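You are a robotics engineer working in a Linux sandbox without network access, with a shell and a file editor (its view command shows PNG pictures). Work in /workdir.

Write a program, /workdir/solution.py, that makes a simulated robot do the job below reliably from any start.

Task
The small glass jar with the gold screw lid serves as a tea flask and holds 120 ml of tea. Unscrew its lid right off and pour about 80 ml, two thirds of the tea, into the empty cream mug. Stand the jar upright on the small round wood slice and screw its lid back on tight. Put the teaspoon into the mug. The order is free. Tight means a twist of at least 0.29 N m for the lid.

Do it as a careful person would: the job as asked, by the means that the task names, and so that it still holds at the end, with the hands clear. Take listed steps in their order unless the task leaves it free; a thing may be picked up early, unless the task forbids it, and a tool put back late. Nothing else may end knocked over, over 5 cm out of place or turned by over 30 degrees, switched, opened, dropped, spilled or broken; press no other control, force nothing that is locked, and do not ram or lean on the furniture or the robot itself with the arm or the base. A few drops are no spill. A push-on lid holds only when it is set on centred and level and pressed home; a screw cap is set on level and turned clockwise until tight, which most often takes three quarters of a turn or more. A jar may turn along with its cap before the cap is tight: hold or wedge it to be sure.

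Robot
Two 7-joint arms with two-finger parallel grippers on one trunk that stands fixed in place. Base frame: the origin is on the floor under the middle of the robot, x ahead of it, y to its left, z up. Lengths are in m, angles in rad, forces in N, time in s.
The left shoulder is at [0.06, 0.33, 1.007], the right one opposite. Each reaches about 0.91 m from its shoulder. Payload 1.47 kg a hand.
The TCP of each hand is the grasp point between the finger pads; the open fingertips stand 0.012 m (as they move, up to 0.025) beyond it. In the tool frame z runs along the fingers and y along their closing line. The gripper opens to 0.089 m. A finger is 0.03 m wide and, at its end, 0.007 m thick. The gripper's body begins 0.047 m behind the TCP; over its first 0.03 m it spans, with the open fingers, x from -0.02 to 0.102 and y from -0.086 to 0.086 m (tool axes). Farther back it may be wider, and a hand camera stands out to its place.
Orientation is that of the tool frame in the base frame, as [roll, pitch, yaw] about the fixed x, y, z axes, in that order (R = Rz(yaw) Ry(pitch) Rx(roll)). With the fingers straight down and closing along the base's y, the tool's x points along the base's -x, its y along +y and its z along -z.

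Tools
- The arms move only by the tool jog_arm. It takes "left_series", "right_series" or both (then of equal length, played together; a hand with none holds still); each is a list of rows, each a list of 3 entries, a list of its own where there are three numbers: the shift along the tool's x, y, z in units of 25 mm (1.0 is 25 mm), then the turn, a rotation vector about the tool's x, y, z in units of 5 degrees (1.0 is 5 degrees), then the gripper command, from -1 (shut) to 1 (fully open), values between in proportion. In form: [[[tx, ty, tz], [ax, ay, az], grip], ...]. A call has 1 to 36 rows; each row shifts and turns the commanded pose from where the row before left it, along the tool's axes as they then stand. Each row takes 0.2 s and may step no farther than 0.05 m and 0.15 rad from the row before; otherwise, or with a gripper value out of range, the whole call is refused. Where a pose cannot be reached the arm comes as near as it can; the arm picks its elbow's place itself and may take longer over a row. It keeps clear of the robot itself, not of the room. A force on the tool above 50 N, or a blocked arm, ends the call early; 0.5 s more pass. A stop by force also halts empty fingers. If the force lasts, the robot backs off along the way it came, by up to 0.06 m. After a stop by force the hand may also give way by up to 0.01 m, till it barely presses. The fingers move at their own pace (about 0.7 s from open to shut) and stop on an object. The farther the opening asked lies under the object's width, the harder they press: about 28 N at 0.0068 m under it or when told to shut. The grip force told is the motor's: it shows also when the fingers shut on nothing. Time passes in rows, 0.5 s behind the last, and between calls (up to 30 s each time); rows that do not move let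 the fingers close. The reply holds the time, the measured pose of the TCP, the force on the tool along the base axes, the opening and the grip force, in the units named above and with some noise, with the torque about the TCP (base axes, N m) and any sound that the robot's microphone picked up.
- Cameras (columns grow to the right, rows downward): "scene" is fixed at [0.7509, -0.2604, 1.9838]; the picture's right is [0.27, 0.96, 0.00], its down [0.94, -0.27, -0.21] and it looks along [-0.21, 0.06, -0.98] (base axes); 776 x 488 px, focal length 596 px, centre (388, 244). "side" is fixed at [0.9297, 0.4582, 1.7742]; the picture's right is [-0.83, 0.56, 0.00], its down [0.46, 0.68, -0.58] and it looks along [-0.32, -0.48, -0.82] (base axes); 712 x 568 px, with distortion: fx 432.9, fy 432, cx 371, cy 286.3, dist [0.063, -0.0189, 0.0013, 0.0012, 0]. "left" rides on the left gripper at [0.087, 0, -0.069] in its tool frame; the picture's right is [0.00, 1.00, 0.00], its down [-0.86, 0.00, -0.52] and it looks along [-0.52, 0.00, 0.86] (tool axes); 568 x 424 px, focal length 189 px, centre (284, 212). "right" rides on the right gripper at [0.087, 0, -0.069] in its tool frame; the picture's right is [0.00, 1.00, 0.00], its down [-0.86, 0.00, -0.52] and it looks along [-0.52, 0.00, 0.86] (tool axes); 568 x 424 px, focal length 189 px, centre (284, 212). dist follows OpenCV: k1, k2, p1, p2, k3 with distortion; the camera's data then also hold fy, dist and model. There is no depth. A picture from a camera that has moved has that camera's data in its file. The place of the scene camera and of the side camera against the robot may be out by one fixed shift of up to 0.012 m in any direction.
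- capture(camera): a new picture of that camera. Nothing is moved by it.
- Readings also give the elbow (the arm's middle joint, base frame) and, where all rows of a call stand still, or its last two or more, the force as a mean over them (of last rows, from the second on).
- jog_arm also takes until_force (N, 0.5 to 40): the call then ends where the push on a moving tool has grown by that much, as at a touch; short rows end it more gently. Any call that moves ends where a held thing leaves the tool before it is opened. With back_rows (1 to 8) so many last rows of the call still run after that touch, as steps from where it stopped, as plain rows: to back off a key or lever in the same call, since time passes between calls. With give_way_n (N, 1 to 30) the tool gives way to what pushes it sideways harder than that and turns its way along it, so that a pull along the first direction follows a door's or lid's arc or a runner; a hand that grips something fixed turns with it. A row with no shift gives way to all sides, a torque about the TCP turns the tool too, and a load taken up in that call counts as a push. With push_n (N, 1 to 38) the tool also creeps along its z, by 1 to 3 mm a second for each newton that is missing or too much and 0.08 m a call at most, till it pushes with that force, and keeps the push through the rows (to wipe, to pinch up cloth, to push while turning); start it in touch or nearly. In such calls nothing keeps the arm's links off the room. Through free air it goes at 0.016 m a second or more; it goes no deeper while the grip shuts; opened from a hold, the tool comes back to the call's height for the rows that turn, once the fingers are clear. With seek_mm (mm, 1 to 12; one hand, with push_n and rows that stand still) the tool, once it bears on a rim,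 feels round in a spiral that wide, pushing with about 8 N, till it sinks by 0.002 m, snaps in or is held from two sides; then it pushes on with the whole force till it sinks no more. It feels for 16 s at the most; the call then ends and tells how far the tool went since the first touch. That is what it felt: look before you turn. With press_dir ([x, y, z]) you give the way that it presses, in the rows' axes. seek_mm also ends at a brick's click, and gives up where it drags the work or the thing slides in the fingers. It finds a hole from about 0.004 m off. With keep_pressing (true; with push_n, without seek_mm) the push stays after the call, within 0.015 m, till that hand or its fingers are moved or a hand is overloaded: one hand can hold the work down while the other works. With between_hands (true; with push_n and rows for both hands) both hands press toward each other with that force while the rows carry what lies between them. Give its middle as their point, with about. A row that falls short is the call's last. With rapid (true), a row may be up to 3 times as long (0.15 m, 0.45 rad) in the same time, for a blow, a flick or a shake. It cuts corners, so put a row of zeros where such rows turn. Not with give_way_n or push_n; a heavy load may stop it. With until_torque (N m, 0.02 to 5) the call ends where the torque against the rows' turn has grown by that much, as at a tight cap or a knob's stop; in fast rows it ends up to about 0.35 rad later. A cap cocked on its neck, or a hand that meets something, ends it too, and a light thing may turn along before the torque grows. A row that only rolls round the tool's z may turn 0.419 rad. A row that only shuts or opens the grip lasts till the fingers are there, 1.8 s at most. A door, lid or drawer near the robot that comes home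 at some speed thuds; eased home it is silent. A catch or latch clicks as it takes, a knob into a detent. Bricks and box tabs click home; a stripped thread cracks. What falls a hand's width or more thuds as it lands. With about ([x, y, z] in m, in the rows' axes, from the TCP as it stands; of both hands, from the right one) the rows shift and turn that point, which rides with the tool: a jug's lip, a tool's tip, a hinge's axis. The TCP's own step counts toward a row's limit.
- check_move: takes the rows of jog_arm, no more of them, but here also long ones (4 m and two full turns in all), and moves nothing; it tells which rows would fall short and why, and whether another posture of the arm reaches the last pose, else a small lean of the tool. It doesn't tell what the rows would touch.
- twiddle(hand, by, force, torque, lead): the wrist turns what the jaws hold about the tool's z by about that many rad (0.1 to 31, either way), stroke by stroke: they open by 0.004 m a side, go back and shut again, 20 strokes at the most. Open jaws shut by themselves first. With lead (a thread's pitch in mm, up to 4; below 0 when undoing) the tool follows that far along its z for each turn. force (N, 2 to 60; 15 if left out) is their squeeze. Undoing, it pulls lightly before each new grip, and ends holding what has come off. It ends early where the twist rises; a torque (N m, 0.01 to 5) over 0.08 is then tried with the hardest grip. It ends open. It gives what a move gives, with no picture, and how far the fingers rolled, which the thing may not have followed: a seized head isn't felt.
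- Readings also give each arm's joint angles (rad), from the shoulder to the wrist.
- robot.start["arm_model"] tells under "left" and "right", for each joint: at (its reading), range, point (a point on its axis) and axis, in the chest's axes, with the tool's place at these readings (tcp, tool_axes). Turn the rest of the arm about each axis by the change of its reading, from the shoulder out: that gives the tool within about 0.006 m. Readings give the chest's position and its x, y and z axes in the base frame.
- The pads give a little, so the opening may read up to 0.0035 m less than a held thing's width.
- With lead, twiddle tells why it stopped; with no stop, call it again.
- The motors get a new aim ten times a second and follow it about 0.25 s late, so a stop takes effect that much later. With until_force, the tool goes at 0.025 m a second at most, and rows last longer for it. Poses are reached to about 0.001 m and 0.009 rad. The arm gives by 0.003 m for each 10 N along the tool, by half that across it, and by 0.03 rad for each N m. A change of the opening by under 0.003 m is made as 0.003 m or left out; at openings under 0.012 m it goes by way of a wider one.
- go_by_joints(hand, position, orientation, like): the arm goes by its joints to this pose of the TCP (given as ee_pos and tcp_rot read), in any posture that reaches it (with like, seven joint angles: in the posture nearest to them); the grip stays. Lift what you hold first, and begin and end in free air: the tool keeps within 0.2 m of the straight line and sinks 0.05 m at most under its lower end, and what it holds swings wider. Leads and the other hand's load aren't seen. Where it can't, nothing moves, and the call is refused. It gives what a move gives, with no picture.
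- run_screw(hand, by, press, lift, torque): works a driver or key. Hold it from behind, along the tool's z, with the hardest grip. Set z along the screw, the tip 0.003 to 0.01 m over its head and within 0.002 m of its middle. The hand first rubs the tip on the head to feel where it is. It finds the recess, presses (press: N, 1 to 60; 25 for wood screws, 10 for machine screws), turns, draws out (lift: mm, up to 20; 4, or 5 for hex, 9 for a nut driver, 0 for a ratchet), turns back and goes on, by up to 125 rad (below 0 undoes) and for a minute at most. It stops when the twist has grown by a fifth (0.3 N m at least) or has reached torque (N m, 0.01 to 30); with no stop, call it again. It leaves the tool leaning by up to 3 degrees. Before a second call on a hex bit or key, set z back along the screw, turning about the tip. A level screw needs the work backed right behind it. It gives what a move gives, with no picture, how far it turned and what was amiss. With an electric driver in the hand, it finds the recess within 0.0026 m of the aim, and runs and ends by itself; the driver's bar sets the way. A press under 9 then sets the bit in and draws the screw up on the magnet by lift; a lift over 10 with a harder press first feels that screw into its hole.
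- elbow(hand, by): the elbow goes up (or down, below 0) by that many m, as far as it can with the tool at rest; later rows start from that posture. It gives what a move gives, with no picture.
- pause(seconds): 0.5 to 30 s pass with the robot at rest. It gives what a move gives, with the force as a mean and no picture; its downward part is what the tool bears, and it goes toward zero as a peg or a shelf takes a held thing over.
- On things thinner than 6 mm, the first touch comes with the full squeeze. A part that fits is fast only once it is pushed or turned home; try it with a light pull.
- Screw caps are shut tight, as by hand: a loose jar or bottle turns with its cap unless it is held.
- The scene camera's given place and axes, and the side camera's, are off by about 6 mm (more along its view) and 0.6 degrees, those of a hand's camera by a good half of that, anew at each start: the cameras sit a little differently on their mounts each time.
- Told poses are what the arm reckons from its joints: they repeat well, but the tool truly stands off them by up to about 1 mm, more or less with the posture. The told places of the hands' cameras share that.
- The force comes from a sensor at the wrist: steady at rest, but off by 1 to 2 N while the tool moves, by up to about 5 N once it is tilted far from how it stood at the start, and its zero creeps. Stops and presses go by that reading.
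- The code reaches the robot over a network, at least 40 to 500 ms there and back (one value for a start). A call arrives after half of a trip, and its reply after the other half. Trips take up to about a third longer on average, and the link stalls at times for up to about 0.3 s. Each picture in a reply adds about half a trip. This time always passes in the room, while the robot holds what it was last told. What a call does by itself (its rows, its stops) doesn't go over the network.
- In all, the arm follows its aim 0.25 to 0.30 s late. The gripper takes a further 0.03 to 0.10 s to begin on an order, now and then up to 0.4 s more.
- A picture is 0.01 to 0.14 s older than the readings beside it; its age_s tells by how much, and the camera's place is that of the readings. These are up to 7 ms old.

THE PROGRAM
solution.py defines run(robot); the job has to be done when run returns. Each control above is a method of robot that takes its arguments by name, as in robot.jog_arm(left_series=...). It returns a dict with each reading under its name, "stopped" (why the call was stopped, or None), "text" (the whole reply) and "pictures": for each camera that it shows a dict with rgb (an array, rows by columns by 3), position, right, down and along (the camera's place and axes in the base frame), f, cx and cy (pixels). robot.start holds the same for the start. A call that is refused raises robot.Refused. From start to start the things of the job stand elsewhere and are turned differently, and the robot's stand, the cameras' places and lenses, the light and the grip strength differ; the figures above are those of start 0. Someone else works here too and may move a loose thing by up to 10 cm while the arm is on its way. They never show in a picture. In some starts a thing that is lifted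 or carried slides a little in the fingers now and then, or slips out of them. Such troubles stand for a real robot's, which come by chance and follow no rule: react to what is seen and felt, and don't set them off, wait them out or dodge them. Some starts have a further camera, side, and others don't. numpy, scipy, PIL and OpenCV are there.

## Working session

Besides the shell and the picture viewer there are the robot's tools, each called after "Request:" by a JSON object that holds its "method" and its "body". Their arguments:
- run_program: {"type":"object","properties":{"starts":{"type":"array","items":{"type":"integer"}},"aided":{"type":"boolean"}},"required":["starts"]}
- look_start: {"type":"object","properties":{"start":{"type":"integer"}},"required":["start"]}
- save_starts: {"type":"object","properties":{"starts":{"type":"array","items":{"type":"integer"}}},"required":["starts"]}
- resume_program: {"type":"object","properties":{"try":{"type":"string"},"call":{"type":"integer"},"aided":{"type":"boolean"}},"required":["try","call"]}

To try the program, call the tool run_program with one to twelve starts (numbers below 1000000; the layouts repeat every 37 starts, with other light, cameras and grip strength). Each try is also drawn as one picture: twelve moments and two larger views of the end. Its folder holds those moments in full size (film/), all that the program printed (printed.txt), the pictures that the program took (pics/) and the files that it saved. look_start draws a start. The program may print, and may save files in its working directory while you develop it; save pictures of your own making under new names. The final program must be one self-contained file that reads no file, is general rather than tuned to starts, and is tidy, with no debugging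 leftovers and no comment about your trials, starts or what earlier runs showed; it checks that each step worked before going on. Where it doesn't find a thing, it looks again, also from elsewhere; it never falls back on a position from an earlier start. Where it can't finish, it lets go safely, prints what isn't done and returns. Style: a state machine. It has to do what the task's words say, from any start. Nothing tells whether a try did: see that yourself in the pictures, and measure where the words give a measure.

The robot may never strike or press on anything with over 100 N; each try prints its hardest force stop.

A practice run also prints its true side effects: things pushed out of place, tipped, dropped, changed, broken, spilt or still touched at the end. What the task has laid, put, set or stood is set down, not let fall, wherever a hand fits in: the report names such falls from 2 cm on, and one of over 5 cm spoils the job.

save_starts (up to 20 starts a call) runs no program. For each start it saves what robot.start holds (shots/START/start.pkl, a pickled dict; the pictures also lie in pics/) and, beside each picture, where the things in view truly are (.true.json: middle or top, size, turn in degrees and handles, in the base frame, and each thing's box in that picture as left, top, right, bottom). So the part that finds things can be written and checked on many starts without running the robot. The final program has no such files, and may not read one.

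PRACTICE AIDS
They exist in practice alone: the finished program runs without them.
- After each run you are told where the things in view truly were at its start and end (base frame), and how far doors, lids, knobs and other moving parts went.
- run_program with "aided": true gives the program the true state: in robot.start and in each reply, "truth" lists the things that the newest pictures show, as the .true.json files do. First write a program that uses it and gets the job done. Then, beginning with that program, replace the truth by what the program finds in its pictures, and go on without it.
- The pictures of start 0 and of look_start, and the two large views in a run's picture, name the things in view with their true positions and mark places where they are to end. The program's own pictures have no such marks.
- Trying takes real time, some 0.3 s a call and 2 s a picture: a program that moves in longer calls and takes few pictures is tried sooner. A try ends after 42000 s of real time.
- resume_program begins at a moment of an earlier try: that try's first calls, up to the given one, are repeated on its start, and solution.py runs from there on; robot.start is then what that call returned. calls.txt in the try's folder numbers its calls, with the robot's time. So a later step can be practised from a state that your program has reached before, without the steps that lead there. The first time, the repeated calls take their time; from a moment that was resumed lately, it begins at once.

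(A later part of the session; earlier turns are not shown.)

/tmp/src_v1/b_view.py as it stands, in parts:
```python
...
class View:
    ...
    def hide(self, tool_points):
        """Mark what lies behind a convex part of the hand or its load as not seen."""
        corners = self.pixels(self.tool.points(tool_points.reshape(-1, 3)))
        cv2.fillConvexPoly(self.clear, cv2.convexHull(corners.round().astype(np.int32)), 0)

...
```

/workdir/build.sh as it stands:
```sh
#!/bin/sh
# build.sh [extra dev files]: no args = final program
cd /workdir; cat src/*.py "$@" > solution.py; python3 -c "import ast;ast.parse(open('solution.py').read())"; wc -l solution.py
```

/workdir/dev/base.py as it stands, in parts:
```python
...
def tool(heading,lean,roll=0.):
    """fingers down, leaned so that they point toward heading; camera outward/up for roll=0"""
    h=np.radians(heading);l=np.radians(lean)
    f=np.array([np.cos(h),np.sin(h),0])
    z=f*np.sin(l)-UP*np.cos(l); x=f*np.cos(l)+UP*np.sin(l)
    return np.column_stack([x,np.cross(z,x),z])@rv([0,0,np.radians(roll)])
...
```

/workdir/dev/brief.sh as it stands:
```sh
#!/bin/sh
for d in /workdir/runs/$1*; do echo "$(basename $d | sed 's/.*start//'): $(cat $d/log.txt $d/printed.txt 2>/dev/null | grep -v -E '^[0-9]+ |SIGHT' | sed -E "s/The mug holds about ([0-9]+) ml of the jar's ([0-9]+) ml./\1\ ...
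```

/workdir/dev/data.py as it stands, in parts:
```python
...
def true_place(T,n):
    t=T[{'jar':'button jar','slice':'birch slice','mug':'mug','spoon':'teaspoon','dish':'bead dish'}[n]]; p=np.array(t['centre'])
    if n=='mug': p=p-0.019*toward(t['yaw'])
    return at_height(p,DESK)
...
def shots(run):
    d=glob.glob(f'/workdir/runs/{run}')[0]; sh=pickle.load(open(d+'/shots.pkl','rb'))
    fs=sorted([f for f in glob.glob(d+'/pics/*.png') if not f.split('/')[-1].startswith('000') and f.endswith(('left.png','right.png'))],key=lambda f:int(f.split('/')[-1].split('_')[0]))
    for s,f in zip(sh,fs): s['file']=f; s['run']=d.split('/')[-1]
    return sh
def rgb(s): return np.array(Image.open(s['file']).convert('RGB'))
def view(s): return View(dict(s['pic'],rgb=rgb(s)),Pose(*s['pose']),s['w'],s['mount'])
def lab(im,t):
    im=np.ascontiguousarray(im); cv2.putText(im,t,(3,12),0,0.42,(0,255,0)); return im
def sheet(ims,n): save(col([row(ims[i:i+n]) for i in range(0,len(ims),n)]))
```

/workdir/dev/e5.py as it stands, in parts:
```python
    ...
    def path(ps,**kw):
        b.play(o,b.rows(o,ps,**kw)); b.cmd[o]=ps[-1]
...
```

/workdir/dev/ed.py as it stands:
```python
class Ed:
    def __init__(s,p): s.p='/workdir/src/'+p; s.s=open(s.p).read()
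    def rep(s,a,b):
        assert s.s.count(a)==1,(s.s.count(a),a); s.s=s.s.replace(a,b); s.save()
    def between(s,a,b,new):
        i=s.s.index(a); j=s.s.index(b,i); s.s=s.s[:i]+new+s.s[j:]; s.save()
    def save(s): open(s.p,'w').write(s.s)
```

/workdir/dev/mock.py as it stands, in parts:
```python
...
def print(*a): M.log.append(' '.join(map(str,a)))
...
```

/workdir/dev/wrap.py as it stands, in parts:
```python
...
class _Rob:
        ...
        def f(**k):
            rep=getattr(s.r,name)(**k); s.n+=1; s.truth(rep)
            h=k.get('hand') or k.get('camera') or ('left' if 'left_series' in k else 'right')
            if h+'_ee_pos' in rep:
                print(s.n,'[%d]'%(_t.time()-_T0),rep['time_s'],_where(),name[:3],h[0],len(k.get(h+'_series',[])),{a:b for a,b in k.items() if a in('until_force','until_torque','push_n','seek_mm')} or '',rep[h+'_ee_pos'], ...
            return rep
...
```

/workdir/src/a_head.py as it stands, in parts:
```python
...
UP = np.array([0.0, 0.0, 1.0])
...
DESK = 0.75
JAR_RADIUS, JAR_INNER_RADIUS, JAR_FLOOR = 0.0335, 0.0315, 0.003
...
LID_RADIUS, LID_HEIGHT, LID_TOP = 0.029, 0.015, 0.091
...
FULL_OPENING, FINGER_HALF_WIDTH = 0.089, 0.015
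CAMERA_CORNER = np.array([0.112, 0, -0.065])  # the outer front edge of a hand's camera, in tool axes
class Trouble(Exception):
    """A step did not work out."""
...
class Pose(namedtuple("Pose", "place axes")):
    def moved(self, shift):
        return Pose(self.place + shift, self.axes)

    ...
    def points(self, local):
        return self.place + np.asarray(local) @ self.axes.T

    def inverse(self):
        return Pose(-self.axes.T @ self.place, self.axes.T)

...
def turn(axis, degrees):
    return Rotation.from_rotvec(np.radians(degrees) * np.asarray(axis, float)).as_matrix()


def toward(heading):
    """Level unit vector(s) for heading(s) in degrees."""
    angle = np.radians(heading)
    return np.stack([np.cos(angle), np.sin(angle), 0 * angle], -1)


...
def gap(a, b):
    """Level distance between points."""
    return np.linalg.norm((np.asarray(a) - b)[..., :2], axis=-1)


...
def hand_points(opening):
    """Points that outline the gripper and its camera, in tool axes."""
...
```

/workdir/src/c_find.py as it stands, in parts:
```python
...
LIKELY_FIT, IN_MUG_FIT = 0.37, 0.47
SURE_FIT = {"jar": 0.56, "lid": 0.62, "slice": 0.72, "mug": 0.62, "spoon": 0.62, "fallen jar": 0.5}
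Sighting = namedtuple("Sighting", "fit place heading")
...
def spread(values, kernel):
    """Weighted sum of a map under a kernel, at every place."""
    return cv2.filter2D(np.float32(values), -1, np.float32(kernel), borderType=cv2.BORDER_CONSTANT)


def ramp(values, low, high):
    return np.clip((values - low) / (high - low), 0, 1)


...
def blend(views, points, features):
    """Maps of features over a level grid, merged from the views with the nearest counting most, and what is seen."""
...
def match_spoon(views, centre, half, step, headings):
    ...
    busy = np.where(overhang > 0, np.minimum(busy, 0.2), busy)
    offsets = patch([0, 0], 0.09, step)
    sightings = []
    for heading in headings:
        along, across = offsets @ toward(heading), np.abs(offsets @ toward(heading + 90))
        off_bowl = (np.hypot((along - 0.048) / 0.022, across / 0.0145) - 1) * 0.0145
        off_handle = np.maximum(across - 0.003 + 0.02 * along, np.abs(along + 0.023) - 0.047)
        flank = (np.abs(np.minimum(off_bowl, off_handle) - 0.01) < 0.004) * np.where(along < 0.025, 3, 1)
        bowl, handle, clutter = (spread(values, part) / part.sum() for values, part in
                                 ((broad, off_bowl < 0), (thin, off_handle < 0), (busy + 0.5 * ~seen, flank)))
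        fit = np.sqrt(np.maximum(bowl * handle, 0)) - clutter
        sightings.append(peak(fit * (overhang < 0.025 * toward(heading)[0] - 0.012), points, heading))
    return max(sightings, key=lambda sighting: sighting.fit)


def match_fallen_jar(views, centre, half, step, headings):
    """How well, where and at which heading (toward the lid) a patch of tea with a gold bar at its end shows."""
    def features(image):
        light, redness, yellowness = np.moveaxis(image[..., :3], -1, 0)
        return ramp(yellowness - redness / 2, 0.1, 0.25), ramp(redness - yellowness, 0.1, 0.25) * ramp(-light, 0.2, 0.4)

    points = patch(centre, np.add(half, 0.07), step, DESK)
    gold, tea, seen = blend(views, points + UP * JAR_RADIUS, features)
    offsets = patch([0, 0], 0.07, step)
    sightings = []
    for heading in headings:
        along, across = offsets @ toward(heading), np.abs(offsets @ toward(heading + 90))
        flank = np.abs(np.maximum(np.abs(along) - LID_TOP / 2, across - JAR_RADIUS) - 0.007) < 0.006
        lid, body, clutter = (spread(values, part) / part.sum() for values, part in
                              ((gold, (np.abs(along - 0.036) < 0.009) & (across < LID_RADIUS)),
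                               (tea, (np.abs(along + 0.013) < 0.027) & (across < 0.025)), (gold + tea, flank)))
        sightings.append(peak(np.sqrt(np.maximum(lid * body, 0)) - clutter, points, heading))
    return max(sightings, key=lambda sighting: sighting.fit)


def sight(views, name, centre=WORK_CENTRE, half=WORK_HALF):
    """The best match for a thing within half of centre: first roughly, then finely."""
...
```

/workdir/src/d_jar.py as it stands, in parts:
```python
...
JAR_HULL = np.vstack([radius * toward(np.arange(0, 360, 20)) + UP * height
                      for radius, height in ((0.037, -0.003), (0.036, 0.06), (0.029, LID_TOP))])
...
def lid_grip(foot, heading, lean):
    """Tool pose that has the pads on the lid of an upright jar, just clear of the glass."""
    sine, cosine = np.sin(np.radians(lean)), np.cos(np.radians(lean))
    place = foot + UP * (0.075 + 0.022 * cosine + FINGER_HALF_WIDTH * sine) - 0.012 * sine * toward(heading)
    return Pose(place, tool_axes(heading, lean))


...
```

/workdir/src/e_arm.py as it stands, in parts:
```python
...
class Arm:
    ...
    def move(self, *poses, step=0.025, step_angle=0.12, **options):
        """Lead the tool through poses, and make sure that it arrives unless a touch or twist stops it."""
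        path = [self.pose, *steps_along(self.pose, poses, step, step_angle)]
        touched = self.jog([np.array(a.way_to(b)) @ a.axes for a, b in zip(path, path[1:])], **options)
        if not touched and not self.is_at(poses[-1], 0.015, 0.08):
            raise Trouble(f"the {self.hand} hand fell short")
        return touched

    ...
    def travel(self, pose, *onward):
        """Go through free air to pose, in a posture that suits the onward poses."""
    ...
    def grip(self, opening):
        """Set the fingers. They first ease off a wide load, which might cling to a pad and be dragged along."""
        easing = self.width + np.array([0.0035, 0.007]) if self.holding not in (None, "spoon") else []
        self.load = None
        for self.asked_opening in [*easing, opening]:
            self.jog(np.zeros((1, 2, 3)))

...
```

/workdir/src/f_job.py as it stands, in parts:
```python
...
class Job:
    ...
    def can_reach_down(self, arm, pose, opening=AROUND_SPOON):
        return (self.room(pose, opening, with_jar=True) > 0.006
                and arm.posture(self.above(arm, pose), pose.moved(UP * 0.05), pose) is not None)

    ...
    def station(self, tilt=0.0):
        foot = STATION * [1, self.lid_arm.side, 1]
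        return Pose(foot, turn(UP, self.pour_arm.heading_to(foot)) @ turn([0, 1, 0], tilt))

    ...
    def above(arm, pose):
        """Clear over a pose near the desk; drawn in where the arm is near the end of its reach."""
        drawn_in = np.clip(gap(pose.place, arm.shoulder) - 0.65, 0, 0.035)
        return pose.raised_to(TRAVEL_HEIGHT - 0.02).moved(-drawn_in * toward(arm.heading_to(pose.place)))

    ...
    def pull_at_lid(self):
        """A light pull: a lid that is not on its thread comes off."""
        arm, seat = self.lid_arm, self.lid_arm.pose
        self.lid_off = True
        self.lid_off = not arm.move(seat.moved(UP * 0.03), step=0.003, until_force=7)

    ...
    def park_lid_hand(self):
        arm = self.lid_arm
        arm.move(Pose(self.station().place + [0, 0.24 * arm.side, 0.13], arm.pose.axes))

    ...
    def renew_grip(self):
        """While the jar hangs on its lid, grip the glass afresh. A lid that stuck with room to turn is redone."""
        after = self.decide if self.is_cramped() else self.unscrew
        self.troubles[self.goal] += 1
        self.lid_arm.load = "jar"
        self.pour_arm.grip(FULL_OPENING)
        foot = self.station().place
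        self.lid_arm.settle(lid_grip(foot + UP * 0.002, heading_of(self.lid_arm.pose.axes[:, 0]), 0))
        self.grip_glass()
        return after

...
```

View /tmp/m.png

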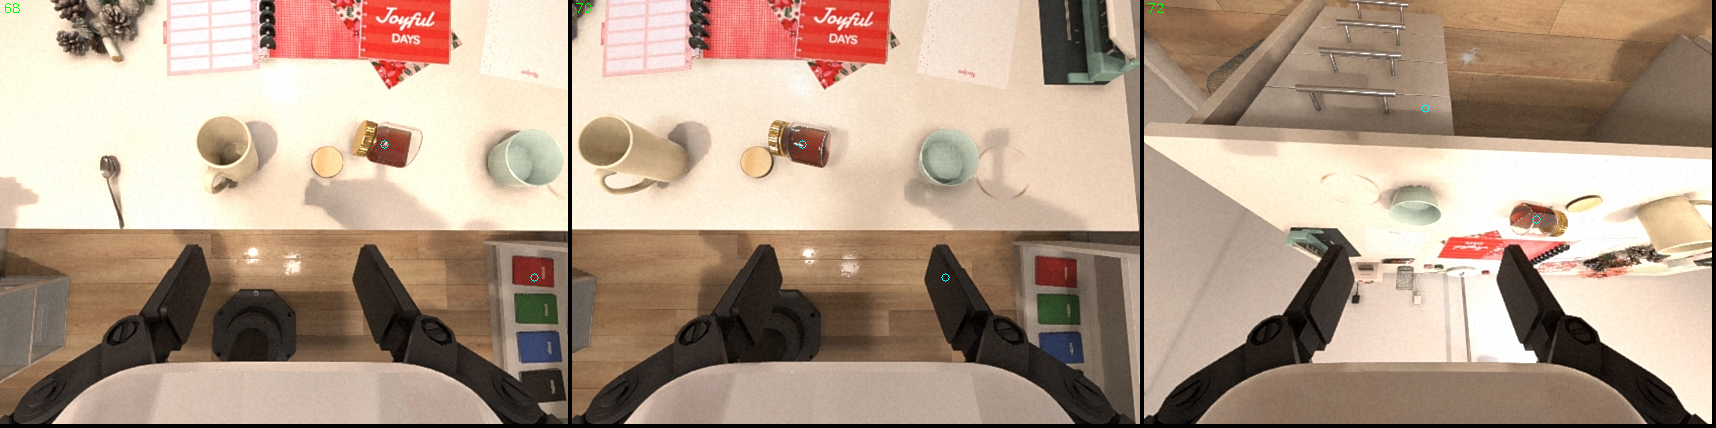

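```bash
cd /workdir && python3 - <<'E'
exec(open('dev/ed.py').read())
e=Ed('c_find.py')
e.rep('''        return ramp(yellowness - redness / 2, 0.1, 0.25), ramp(redness - yellowness, 0.1, 0.25) * ramp(-light, 0.2, 0.4)
''','''        gold = ramp(yellowness - redness / 2, 0.1, 0.25) * ramp(redness, -0.2, -0.1)
        tea = ramp(redness - yellowness, 0.1, 0.25)
        return gold, tea * ramp(-light, 0.2, 0.4), np.max([gold, tea, ramp(-light, 0.7, 1)], axis=0)
''')
e.rep("gold, tea, seen = blend(views, points + UP * JAR_RADIUS, features)","gold, tea, busy, seen = blend(views, points + UP * JAR_RADIUS, features)")
e.rep('''        lid, body, clutter = (spread(values, part) / part.sum() for values, part in
                              ((gold, (np.abs(along - 0.036) < 0.009) & (across < LID_RADIUS)),
                               (tea, (np.abs(along + 0.013) < 0.027) & (across < 0.025)), (gold + tea, flank)))
''','''        lid = mean_under(gold, (np.abs(along - 0.036) < 0.009) & (across < LID_RADIUS))
        body = mean_under(tea, (np.abs(along + 0.013) < 0.027) & (across < 0.025))
        clutter = mean_under(busy + 0.5 * ~seen, flank)
''')
e.rep('''        bowl, handle, clutter = (spread(values, part) / part.sum() for values, part in
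                                 ((broad, off_bowl < 0), (thin, off_handle < 0), (busy + 0.5 * ~seen, flank)))
        fit = np.sqrt(np.maximum(bowl * handle, 0)) - clutter
''','''        bowl, handle = mean_under(broad, off_bowl < 0), mean_under(thin, off_handle < 0)
        fit = np.sqrt(np.maximum(bowl * handle, 0)) - mean_under(busy + 0.5 * ~seen, flank)
''')
e.rep('''def ramp(values, low, high):''','''def mean_under(values, mask):
    return spread(values, mask) / mask.sum()


def ramp(values, low, high):''')
e=Ed('f_job.py')
e.rep('''        self.lid_arm.load = "jar"
''','''        self.lid_arm.load, self.lean = "jar", 0
''')
E
cat > /tmp/fp.py <<'E'
exec(open('/workdir/dev/data.py').read())
import os
out=[]
ds=[d for d in sorted(glob.glob('/workdir/runs/02[0-8]*')) if os.path.exists(d+'/shots.pkl')][int(sys.argv[1])::2]
for d in ds:
    sh=[s for s in shots(d.split('/')[-1]) if s['state']=='survey'][:4]
    if len(sh)<4: continue
    vs=[view(s) for s in sh]; j=true_place(sh[-1]['truth'],'jar')
    a=sight(vs,'fallen jar')
    for v in vs: v.hide(v.tool.inverse().points(j+JAR_HULL))
    b=sight(vs,'fallen jar'); out.append((round(b.fit,2),b.place[:2].round(2).tolist(),round(a.fit,2),d[-8:]))
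print([tuple(map(str,o)) for o in sorted(out)[-4:]], 'upright max',max(o[2] for o in out),len(out))
if sys.argv[1]=='0':
  for r in ('029_start19','029_start4'):
    sh=[s for s in shots(r) if s['state']=='right_jar'][:5]; print(sight([view(s) for s in sh[:4]],'fallen jar'))
E
python3 /tmp/fp.py 0 & python3 /tmp/fp.py 1; wait
```

```text
[('0.15', '[0.96, 0.73]', '0.41', '8_start7'), ('0.16', '[0.53, -0.56]', '0.2', '_start30'), ('0.16', '[0.96, 0.73]', '0.4', '4_start7'), ('0.2', '[0.53, -0.56]', '0.2', '_start30')] upright max 0.48 23
[('0.14', '[0.51, -0.56]', '0.25', '_start27'), ('0.15', '[0.54, -0.57]', '0.35', '_start49'), ('0.18', '[0.95, 0.73]', '0.26', '_start10'), ('0.19', '[0.53, -0.56]', '0.2', '_start30')] upright max 0.52 23
Sighting(fit=np.float64(0.6937374162349508), place=array([ 0.729, -0.324,  0.75 ]), heading=np.float64(75.0))
Sighting(fit=np.float64(0.7510573145421225), place=array([ 0.644, -0.117,  0.75 ]), heading=np.float64(244.5))
```

```bash
cd /workdir && sed -i 's/"fallen jar": 0.5}/"fallen jar": 0.55}/' src/c_find.py && cat > dev/x5.py <<'E'
def _hook(job):
    rng=np.random.default_rng(int(abs(job.robot.start['left_ee_pos'][0])*1e4)+int(abs(job.robot.start['pictures']['scene']['position'][0])*1e4))
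    def once(name,f):
        orig=getattr(job,name)
        def w():
            setattr(job,name,orig); return f(orig)
        w.__name__=name; setattr(job,name,w)
    def tip(orig):
        arm=job.carrier
        pts,bare=job.desk_map
        ok=(bare>0.05)&(gap(pts,job.places['mug'])>0.14)&(gap(pts,arm.shoulder)<0.8)&(pts[:,0]>0.68)
        g=lid_grip(np.zeros(3),0,job.lean)
        for _ in range(3000):
            p=rng.choice(pts[ok]); h=rng.uniform(0,360)
            pose=Pose(p-0.04*toward(h)+UP*0.042,turn(toward(h+90),72)@turn(UP,h+rng.choice([0,180])+rng.uniform(-15,15)))@g
            if pose.points(hand_points(0.089))[:,2].min()>DESK+0.015 and job.can_reach_down(arm,pose,0.089): break
        else: print('NO INJECT'); return orig()
        print('INJECT',p[:2],int(h))
        arm.travel(job.above(arm,pose),pose); arm.move(pose.moved(UP*0.03)); arm.move(pose,step=0.003,until_force=4)
        arm.grip(FULL_OPENING)
        raise Trouble('INJECTED tip')
    def skew(orig):
        orig(); arm=job.lid_arm
        arm.move(arm.pose.moved(-rng.uniform(0.012,0.02)*job.station().axes[:,0]),step=0.002)
        job.pull_at_lid(); job.park_lid_hand()
        raise Trouble('INJECTED skew')
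    if MODE==0: once('hand_over',tip)
    if MODE==1: once('stand_jar',tip)
    once('set_lid_on',skew)
E
echo "MODE=1" > /tmp/mode.py; ./build.sh dev/wrap.py dev/x5.py /tmp/mode.py; sed -i 's/lay_spoon_down|/put_down|renew_grip|/; s/s\/The lid is on with a twist of (.\*) N m.\/\\1Nm\//s\/The lid is on by (.*) degrees, with a twist of (.*) N m.\/\\1deg \\2Nm\//' dev/brief.sh; cat dev/brief.sh
```

```text
1639 solution.py
#!/bin/sh
for d in /workdir/runs/$1*; do echo "$(basename $d | sed 's/.*start//'): $(cat $d/log.txt $d/printed.txt 2>/dev/null | grep -v -E '^[0-9]+ |SIGHT' | sed -E "s/The mug holds about ([0-9]+) ml of the jar's ([0-9]+) ml./\1\/\2ml/; s/The lid is on by (.*) degrees, with a twist of (.*) N m./\1deg \2Nm/; s/Trouble in //; s/The job is done./DONE/" | cut -c1-160 | uniq -c | sed -E 's/^ *1 //; s/^ *([0-9]+) /\1x /' | tr '\n' '|') $(grep -o -E '(put_down|renew_grip|pass_jar_on|fetch_lid|let_go|seek_mm)' $d/log.txt 2>/dev/null | uniq | tr '\n' ' ')"; done
```

Request:
{"method": "run_program", "body": {"starts": [13,3,5,19,25], "aided": true}}

```text
start 13: the program ran to its end; ended at 395 s after 273 calls; force stops 0; side effects: button jar is still touched; picture: runs/030_start13/film.png
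truly, at the start (base frame, m): button jar middle [0.677, 0.035, 0.794], turned 135.0 degrees; mug middle [0.768, 0.306, 0.797], turned 6.0 degrees; birch slice middle [0.8, -0.145, 0.754], turned -17.0 degrees; teaspoon middle [0.643, 0.454, 0.757], turned 164.0 degrees; lid middle [0.677, 0.035, 0.834], turned 135.0 degrees
truly, at the end (base frame, m): button jar middle [0.683, -0.18, 0.971], turned 156.0 degrees; mug middle [0.768, 0.306, 0.797], turned 6.0 degrees; birch slice middle [0.8, -0.145, 0.754], turned -17.0 degrees; teaspoon middle [0.643, 0.454, 0.757], turned 164.0 degrees; lid middle [0.692, -0.181, 1.017], turned -68.0 degrees; bead dish middle [0.705, -0.385, 0.77], turned -90.0 degrees; disc planner middle [1.031, -0.119, 0.766], turned -89.0 degrees; planner back cover middle [1.033, -0.218, 0.755], turned to 184.8 degrees (shut 0.0, open 190.0); card list page middle [0.998, -0.014, 0.758], its own corners [[0.876, 0.076, 0.754], [0.884, -0.104, 0.762], [1.119, -0.093, 0.763], [1.111, 0.086, 0.754]], 100% lying open; cards divider middle [0.999, -0.014, 0.757], its own corners [[0.877, 0.074, 0.753], [0.887, -0.106, 0.762], [1.121, -0.093, 0.762], [1.111, 0.087, 0.753]], 100% lying open; card list page middle [1.0, -0.015, 0.758], its own corners [[0.877, 0.073, 0.753], [0.888, -0.106, 0.762], [1.123, -0.091, 0.762], [1.111, 0.088, 0.753]], 100% lying open; floral sheet middle [0.998, -0.366, 0.751], its own corners [[0.854, -0.358, 0.75], [0.951, -0.51, 0.75], [1.149, -0.383, 0.75], [1.052, -0.231, 0.755]], 100% lying open; lined notes page middle [1.029, -0.032, 0.758], its own corners [[0.909, 0.061, 0.753], [0.913, -0.119, 0.763], [1.148, -0.113, 0.763], [1.144, 0.067, 0.753]], 100% lying open; menu divider middle [1.03, -0.03, 0.757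], its own corners [[0.909, 0.061, 0.752], [0.913, -0.119, 0.762], [1.148, -0.113, 0.762], [1.143, 0.076, 0.752]], 100% lying open; planner front cover middle [1.028, -0.02, 0.755], turned to 184.8 degrees (shut -2.0, open 190.0)
truly, parts that move: planner front cover turns from -2 (shut) to 190 (open) degrees: 184.8 at the start, 184.8 to 184.8 on the way, 184.8 at the end; planner back cover turns from 0 (shut) to 190 (open) degrees: 184.8 at the start, 184.8 to 184.8 on the way, 184.8 at the end

start 3: the program ran to its end; ended at 1166 s after 735 calls; force stops 0; side effects: button jar tipped; picture: runs/030_start3/film.png
truly, at the start (base frame, m): button jar middle [0.804, -0.336, 0.794], turned 24.0 degrees; mug middle [0.828, -0.158, 0.797], turned 125.0 degrees; birch slice middle [0.67, -0.233, 0.754], turned -74.0 degrees; teaspoon middle [0.759, 0.122, 0.757], turned -179.0 degrees
truly, at the end (base frame, m): button jar middle [0.819, 0.331, 0.784], turned -90.0 degrees; mug middle [0.828, -0.158, 0.797], turned 125.0 degrees; birch slice middle [0.67, -0.233, 0.754], turned -74.0 degrees; teaspoon middle [0.857, -0.17, 0.819], turned -170.0 degrees; bead dish middle [0.755, -0.573, 0.77], turned -90.0 degrees; lid middle [0.779, 0.331, 0.784], turned -90.0 degrees
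truly, parts that move: planner back cover turns from 0 (shut) to 190 (open) degrees: 184.8 at the start, 184.8 to 184.8 on the way, 184.8 at the end; planner front cover turns from -2 (shut) to 190 (open) degrees: 184.8 at the start, 184.8 to 184.8 on the way, 184.8 at the end

start 5: the program ran to its end; ended at 1416 s after 838 calls; force stops 0; side effects: button jar tipped; picture: runs/030_start5/film.png
truly, at the start (base frame, m): button jar middle [0.761, -0.463, 0.794], turned -85.0 degrees; mug middle [0.839, -0.199, 0.797], turned -123.0 degrees; birch slice middle [0.75, -0.363, 0.754], turned -61.0 degrees; teaspoon middle [0.742, 0.174, 0.757], turned -18.0 degrees
truly, at the end (base frame, m): button jar middle [0.787, 0.314, 0.784], turned -54.0 degrees; mug middle [0.839, -0.199, 0.797], turned -123.0 degrees; birch slice middle [0.75, -0.363, 0.754], turned -61.0 degrees; teaspoon middle [0.864, -0.18, 0.819], turned 172.0 degrees; bead dish middle [0.755, -0.605, 0.77], turned -90.0 degrees; lid middle [0.754, 0.291, 0.784], turned -55.0 degrees
truly, parts that move: planner back cover turns from 0 (shut) to 190 (open) degrees: 184.8 at the start, 184.8 to 184.8 on the way, 184.8 at the end; planner front cover turns from -2 (shut) to 190 (open) degrees: 184.8 at the start, 184.8 to 184.8 on the way, 184.8 at the end; top left pedestal drawer slides from 0 (shut) to 393 (open) mm: 0 at the start, 0 to 0 on the way, 0 at the end

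start 19: the program ran to its end; ended at 613 s after 332 calls; force stops 0; side effects: none; picture: runs/030_start19/film.png
truly, at the start (base frame, m): button jar middle [0.754, -0.412, 0.794], turned 135.0 degrees; mug middle [0.691, -0.059, 0.797], turned 156.0 degrees; birch slice middle [0.707, -0.234, 0.754], turned -1.0 degrees; teaspoon middle [0.648, 0.163, 0.757], turned 14.0 degrees
truly, at the end (base frame, m): button jar middle [0.629, 0.368, 0.794], turned -131.0 degrees; mug middle [0.691, -0.059, 0.797], turned 156.0 degrees; birch slice middle [0.707, -0.234, 0.754], turned -1.0 degrees; teaspoon middle [0.725, -0.076, 0.82], turned 151.0 degrees; lid middle [0.619, -0.328, 0.757], turned -60.0 degrees; bead dish middle [0.705, -0.58, 0.77], turned -90.0 degrees
truly, parts that move: planner back cover turns from 0 (shut) to 190 (open) degrees: 184.8 at the start, 184.8 to 184.8 on the way, 184.8 at the end; planner front cover turns from -2 (shut) to 190 (open) degrees: 184.8 at the start, 184.8 to 184.8 on the way, 184.8 at the end

start 25: the program ran to its end; ended at 1105 s after 736 calls; force stops 0; side effects: button jar tipped; picture: runs/030_start25/film.png
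truly, at the start (base frame, m): button jar middle [0.765, -0.16, 0.794], turned 167.0 degrees; mug middle [0.712, 0.038, 0.797], turned -19.0 degrees; birch slice middle [0.806, 0.264, 0.754], turned -90.0 degrees; teaspoon middle [0.724, 0.398, 0.757], turned -173.0 degrees
truly, at the end (base frame, m): button jar middle [0.796, 0.171, 0.784], turned -68.0 degrees; mug middle [0.712, 0.038, 0.797], turned -19.0 degrees; birch slice middle [0.806, 0.264, 0.754], turned -90.0 degrees; teaspoon middle [0.712, 0.035, 0.82], turned 155.0 degrees; bead dish middle [0.705, -0.311, 0.77], turned -90.0 degrees; lid middle [0.758, 0.158, 0.784], turned -70.0 degrees; plywood plaque middle [0.83, 0.61, 0.752], turned -87.0 degrees
truly, parts that move: planner back cover turns from 0 (shut) to 190 (open) degrees: 184.8 at the start, 184.8 to 184.8 on the way, 184.8 at the end; planner front cover turns from -2 (shut) to 190 (open) degrees: 184.8 at the start, 184.8 to 184.8 on the way, 184.8 at the end
```

```bash
cd /workdir; dev/brief.sh 030; grep 'fallen jar fit' runs/030_start*/log.txt | cut -c9-100 | uniq | head -30
```

```text
13: 80/121ml|set_lid_on: INJECTED skew|tighten: the lid has not caught its thread|6x tighten: the right hand fell short|8x take_back: the right hand fell short|16x let_go: the right hand fell short|Not done: screwing the lid back on tight; standing the jar on the wood slice; putting the teaspoon into the mug.| seek_mm let_go 
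19: 79/122ml|set_lid_on: INJECTED skew|set_lid_on: the lid has slipped out of the right hand|6x tighten: the lid has not caught its thread|8x take_back: the fingers met something beside the jar|Not done: screwing the lid back on tight; standing the jar on the wood slice.| fetch_lid seek_mm let_go 
25: 79/123ml|set_lid_on: INJECTED skew|2x tighten: the lid has not caught its thread|267deg 0.52Nm|INJECT [0.815 0.175] 199|stand_jar: INJECTED tip|7x right_jar: the fallen jar has not been found|take_spoon: the spoon has slipped out of the left hand|Not done: standing the jar on the wood slice.| seek_mm renew_grip 
3: 80/122ml|set_lid_on: INJECTED skew|2x tighten: the lid has not caught its thread|265deg 0.50Nm|INJECT [0.84  0.335] 179|stand_jar: INJECTED tip|7x right_jar: the fallen jar has not been found|Not done: standing the jar on the wood slice.| pass_jar_on seek_mm renew_grip put_down 
5: 81/120ml|set_lid_on: INJECTED skew|268deg 0.55Nm|INJECT [0.805 0.325] 212|stand_jar: INJECTED tip|7x right_jar: the fallen jar has not been found|take_spoon: the spoon has slipped out of the left hand|2x take_spoon: the spoon has slipped out of the right hand|Not done: standing the jar on the wood slice.| pass_jar_on seek_mm renew_grip put_down 
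_start25/log.txt:   SIGHT right_jar fallen jar fit 0.43 [0.787, 0.17] 
_start25/log.txt:   SIGHT right_jar fallen jar fit 0.42 [0.794, 0.169] 
_start25/log.txt:   SIGHT right_jar fallen jar fit 0.43 [0.793, 0.169] 
_start25/log.txt:   SIGHT right_jar fallen jar fit 0.42 [0.794, 0.168] 
_start25/log.txt:   SIGHT right_jar fallen jar fit 0.44 [0.787, 0.17] 
_start25/log.txt:   SIGHT right_jar fallen jar fit 0.42 [0.794, 0.169] 
_start25/log.txt:   SIGHT right_jar fallen jar fit 0.43 [0.794, 0.169] 
_start25/log.txt:   SIGHT right_jar fallen jar fit 0.42 [0.794, 0.169] 
_start25/log.txt:   SIGHT right_jar fallen jar fit 0.44 [0.787, 0.17] 
_start25/log.txt:   SIGHT right_jar fallen jar fit 0.43 [0.794, 0.17] 
_start25/log.txt:   SIGHT right_jar fallen jar fit 0.43 [0.793, 0.17] 
_start25/log.txt:   SIGHT right_jar fallen jar fit 0.43 [0.794, 0.168] 
_start25/log.txt:   SIGHT right_jar fallen jar fit 0.44 [0.787, 0.17] 
_start25/log.txt:   SIGHT right_jar fallen jar fit 0.42 [0.795, 0.168] 
_start25/log.txt:   SIGHT right_jar fallen jar fit 0.43 [0.793, 0.171] 
_start25/log.txt:   SIGHT right_jar fallen jar fit 0.43 [0.794, 0.168] 
_start25/log.txt:   SIGHT right_jar fallen jar fit 0.43 [0.786, 0.17] 
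_start25/log.txt:   SIGHT right_jar fallen jar fit 0.43 [0.795, 0.168] 
_start25/log.txt:   SIGHT right_jar fallen jar fit 0.43 [0.793, 0.17] 
_start25/log.txt:   SIGHT right_jar fallen jar fit 0.42 [0.794, 0.169] 
_start25/log.txt:   SIGHT right_jar fallen jar fit 0.44 [0.787, 0.17] 
_start25/log.txt:   SIGHT right_jar fallen jar fit 0.42 [0.794, 0.169] 
_start25/log.txt:   SIGHT right_jar fallen jar fit 0.43 [0.793, 0.17] 
_start25/log.txt:   SIGHT right_jar fallen jar fit 0.42 [0.794, 0.169] 
_start25/log.txt:   SIGHT right_jar fallen jar fit 0.44 [0.787, 0.17] 
_start25/log.txt:   SIGHT right_jar fallen jar fit 0.42 [0.795, 0.169] 
_start25/log.txt:   SIGHT right_jar fallen jar fit 0.42 [0.794, 0.17] 
_start25/log.txt:   SIGHT right_jar fallen jar fit 0.42 [0.794, 0.168] 
_start3/log.txt:   SIGHT right_jar fallen jar fit 0.50 [0.804, 0.329] 
_start3/log.txt:   SIGHT right_jar fallen jar fit 0.44 [0.815, 0.331] 
```

```bash
cd /workdir && cat > dev/sh.sh <<'E'
#!/bin/sh
# sh.sh RUN FROMREGEX N
awk "/$2/{f=1} f" /workdir/runs/$1/log.txt | grep -v 'gold tighten' | sed -E 's/ q \[[^]]*\]//; s/ teaspoon.*//; s/\[[0-9]+\] [0-9.]+ //; s/STOP stopped in (row [0-9]+).*/STOP \1/; s/, /,/g; s/button //; s/ jog//; s/until_//; s/0\./\./g' | cut -c1-170 | head -$3
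E
chmod +x dev/sh.sh; dev/sh.sh 030_start13 INJECTED 42; python3 - <<'E'
exec(open('/workdir/dev/data.py').read())
ims=[]
for r in (13,19,25,3,5):
    sh=[s for s in shots(f'030_start{r}') if s['state'] in('set_lid_on','tighten')]
    print(r,[(s['state'][:3],(Pose(*s['jih']).inverse().points(CAMERA_CORNER)[[0,2]]*1000).round().astype(int).tolist(),s['truth']['button jar']['tilt'],s['truth']['lid']['tilt']) for s in sh if s['state']=='tighten'][:5])
    if r!=5: ims+=[lab(cv2.resize(rgb(s)[0:400,90:480],None,fx=0.7,fy=0.7),f"{r} {s['n']} {s['state']}") for s in (sh[1:6]+sh[-1:]*5)[:5]]
sheet(ims,5)
E
```

```text
Trouble in set_lid_on: INJECTED skew
76 set_lid_on l 1  [.679,-.178,.9605] [.824,-1.566,1.632] F [-1.3,.2,-1.7] T [-.06,-.03,.01] w .0653 26.9 
77 LOOK set_lid_on left jar [.681,-.179,.97] t17 y157.0 lid [.679,-.419,1.045] t2 y-66.0
   SIGHT gold set_lid_on 2 fit .30 d [-7.3,-.8,-16.8] [-2.5,-.8] err [-5.3,3.1,-12.8]
78 set_lid_on l 1  [.6833,-.1826,.9772] [2.62,-1.52,-.164] F [-1.5,.1,-1.7] T [-.07,-.04,.04] w .0653 26.9 
79 set_lid_on r 13  [.6793,-.1799,1.0609] [3.133,-.009,.009] F [-.1,.0,-.3] T [-.01,-.02,.01] w .0575 27.7 
80 set_lid_on r 1  [.6792,-.1801,1.0518] [3.133,-.007,.009] F [-.4,.2,.0] T [-.04,-.06,.0] w .0575 27.3 
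81 set_lid_on r 18 {'force': 4} [.68,-.1795,1.0453] [3.134,-.005,.009] F [-.1,.7,1.8] T [-.03,-.04,.01] w .0575 28.0 STOP row 6
82 set_lid_on r 3 {'push_n': 6,'seek_mm': 6} [.6762,-.1789,1.0402] [3.135,.002,-.059] F [2.2,1.5,4.5] T [-.11,-.12,-.01] w .0575 27.2 
83 tighten r 1  [.6755,-.1791,1.0362] [3.133,.009,-.059] F [-.2,2.0,-1.5] T [-.06,-.07,.02] w .0609 .9 
84 tighten r 1  [.6755,-.1792,1.0362] [3.133,.009,-.059] F [-.4,.3,-.5] T [-.06,-.06,.02] w .0649 .1 
85 tighten r 1  [.6755,-.1792,1.0364] [3.133,.009,-.059] F [.1,.4,-.4] T [-.07,.01,.0] w .0887 .0 
86 tighten r 1  [.6754,-.1793,1.051] [3.134,.009,-.059] F [-.1,.7,-.4] T [-.13,-.02,.01] w .0887 .0 
87 tighten r 3  [.6783,-.182,1.0521] [-3.138,-.002,.005] F [.1,.0,.4] T [-.02,.02,.01] w .0887 .5 
88 LOOK tighten left jar [.686,-.184,.985] t14 y157.0 lid [.678,-.177,1.027] t14 y-69.0
89 tighten r 1  [.6784,-.178,1.0597] [3.133,.007,.005] F [.1,-.9,.0] T [.11,-.02,.01] w .0887 .0 
90 tighten r 4 {'force': 6} [.6776,-.178,1.0416] [3.136,-.002,.007] F [-.2,.1,.0] T [-.03,-.04,.0] w .0887 .0 
91 tighten r 1  [.6777,-.1778,1.0421] [-3.139,.0,.007] F [.3,.3,.6] T [-.04,.02,.0] w .0592 28.2 
92 tighten r 11 {'force': 7} [.6785,-.1784,1.0705] [-3.139,.002,.005] F [.0,.0,-.3] T [-.01,-.01,.0] w .0588 28.0 
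Trouble in tighten: the lid has not caught its thread
93 set_lid_on l 1  [.6829,-.1819,.9775] [2.627,-1.52,-.171] F [-1.7,-.1,-1.5] T [-.04,-.01,.08] w .0653 27.0 
94 LOOK set_lid_on left jar [.685,-.183,.987] t14 y157.0 lid [.679,-.177,1.055] t14 y-69.0
   SIGHT gold set_lid_on 2 fit .46 d [-2.2,.7,1.7] [-1.3,-.1] err [-1.7,1.1,-1.3]
95 set_lid_on l 2  [.6787,-.1787,.9648] [3.044,-1.34,-.587] F [-1.5,.0,-1.5] T [-.03,-.06,.07] w .0653 27.0 
96 set_lid_on l 1  [.6788,-.1794,.9663] [3.054,-1.353,-.602] F [-1.1,.1,-1.9] T [-.06,-.08,.04] w .0653 26.7 
97 set_lid_on r 4  [.679,-.1801,1.0593] [3.138,-.011,.007] F [.2,.2,.1] T [-.04,.03,.02] w .0588 27.7 
98 set_lid_on r 1  [.6801,-.1798,1.0497] [3.138,-.011,.007] F [.0,-.1,-.5] T [.0,-.02,.02] w .0588 27.7 
99 set_lid_on r 18 {'force': 4} [.6802,-.1794,1.044] [3.136,-.002,.016] F [.1,.3,.6] T [-.01,-.01,.0] w .0588 27.9 STOP row 6
100 set_lid_on r 3 {'push_n': 6,'seek_mm': 6} [.679,-.1786,1.0334] [3.122,-.003,-.002] F [.3,.2,1.1] T [-.1,.0,.01] w .0588 27.1 STOP row 3
101 tighten r 1  [.6789,-.1786,1.0329] [3.122,-.003,-.004] F [.1,-.2,-.1] T [.01,.03,.01] w .0626 .0 
102 tighten r 1  [.6789,-.1786,1.033] [3.122,-.003,-.004] F [.0,.1,-.2] T [-.02,.01,.02] w .0656 .0 
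103 tighten r 1  [.679,-.1786,1.033] [3.122,-.003,-.002] F [-.1,-.1,-.3] T [.0,.0,.02] w .0884 .1 
104 tighten r 1  [.6792,-.1786,1.0475] [3.122,-.003,-.004] F [.0,.3,-.6] T [-.04,.0,.01] w .0887 .1 
105 tighten r 3  [.6792,-.1806,1.049] [-3.137,-.003,.007] F [-.2,.1,-.7] T [-.03,-.04,.01] w .0884 .0 
106 LOOK tighten left jar [.682,-.182,.969] t3 y156.0 lid [.692,-.181,1.015] t25 y-69.0
107 tighten r 4  [.6834,-.1811,1.048] [-3.14,.059,.007] F [.2,.4,-.3] T [-.08,.03,.01] w .0884 .0 
Trouble in tighten: the right hand fell short
108 tighten r 1  [.6833,-.1811,1.0485] [-3.14,.059,.007] F [.1,.1,-.2] T [-.02,.01,.01] w .0884 .0 
109 tighten r 1  [.6835,-.1812,1.0473] [-3.14,.059,.007] F [.1,.4,-.2] T [-.07,.02,.01] w .0884 .1 
110 tighten r 3  [.6793,-.1806,1.0477] [-3.137,.003,.007] F [.3,-.2,-.3] T [.02,.05,.01] w .0884 .1 
111 LOOK tighten left jar [.682,-.182,.969] t3 y156.0 lid [.692,-.181,1.015] t25 y-69.0
112 tighten r 4  [.6836,-.1814,1.0458] [-3.138,.063,.011] F [-.4,-.3,-1.4] T [.05,-.05,.01] w .0884 .1 
13 [('tig', [-56, 162], 14, 14), ('tig', [-40, 160], 3, 25), ('tig', [-40, 160], 3, 25), ('tig', [-40, 160], 3, 25), ('tig', [-40, 160], 3, 25)]
19 [('tig', [-42, 155], 0, 180), ('tig', [-42, 155], 0, 180), ('tig', [-42, 155], 0, 180), ('tig', [-43, 155], 1, 179), ('tig', [-44, 155], 2, 178)]
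25 [('tig', [-66, 144], 14, 14), ('tig', [-48, 144], 1, 21), ('tig', [-47, 145], 0, 0), ('tig', [-77, 130], 0, 0)]
3 [('tig', [-68, 150], 21, 21), ('tig', [-50, 150], 10, 18), ('tig', [-37, 157], 0, 0), ('tig', [-77, 130], 1, 1)]
5 [('tig', [-49, 161], 7, 7), ('tig', [-77, 130], 3, 3)]
```

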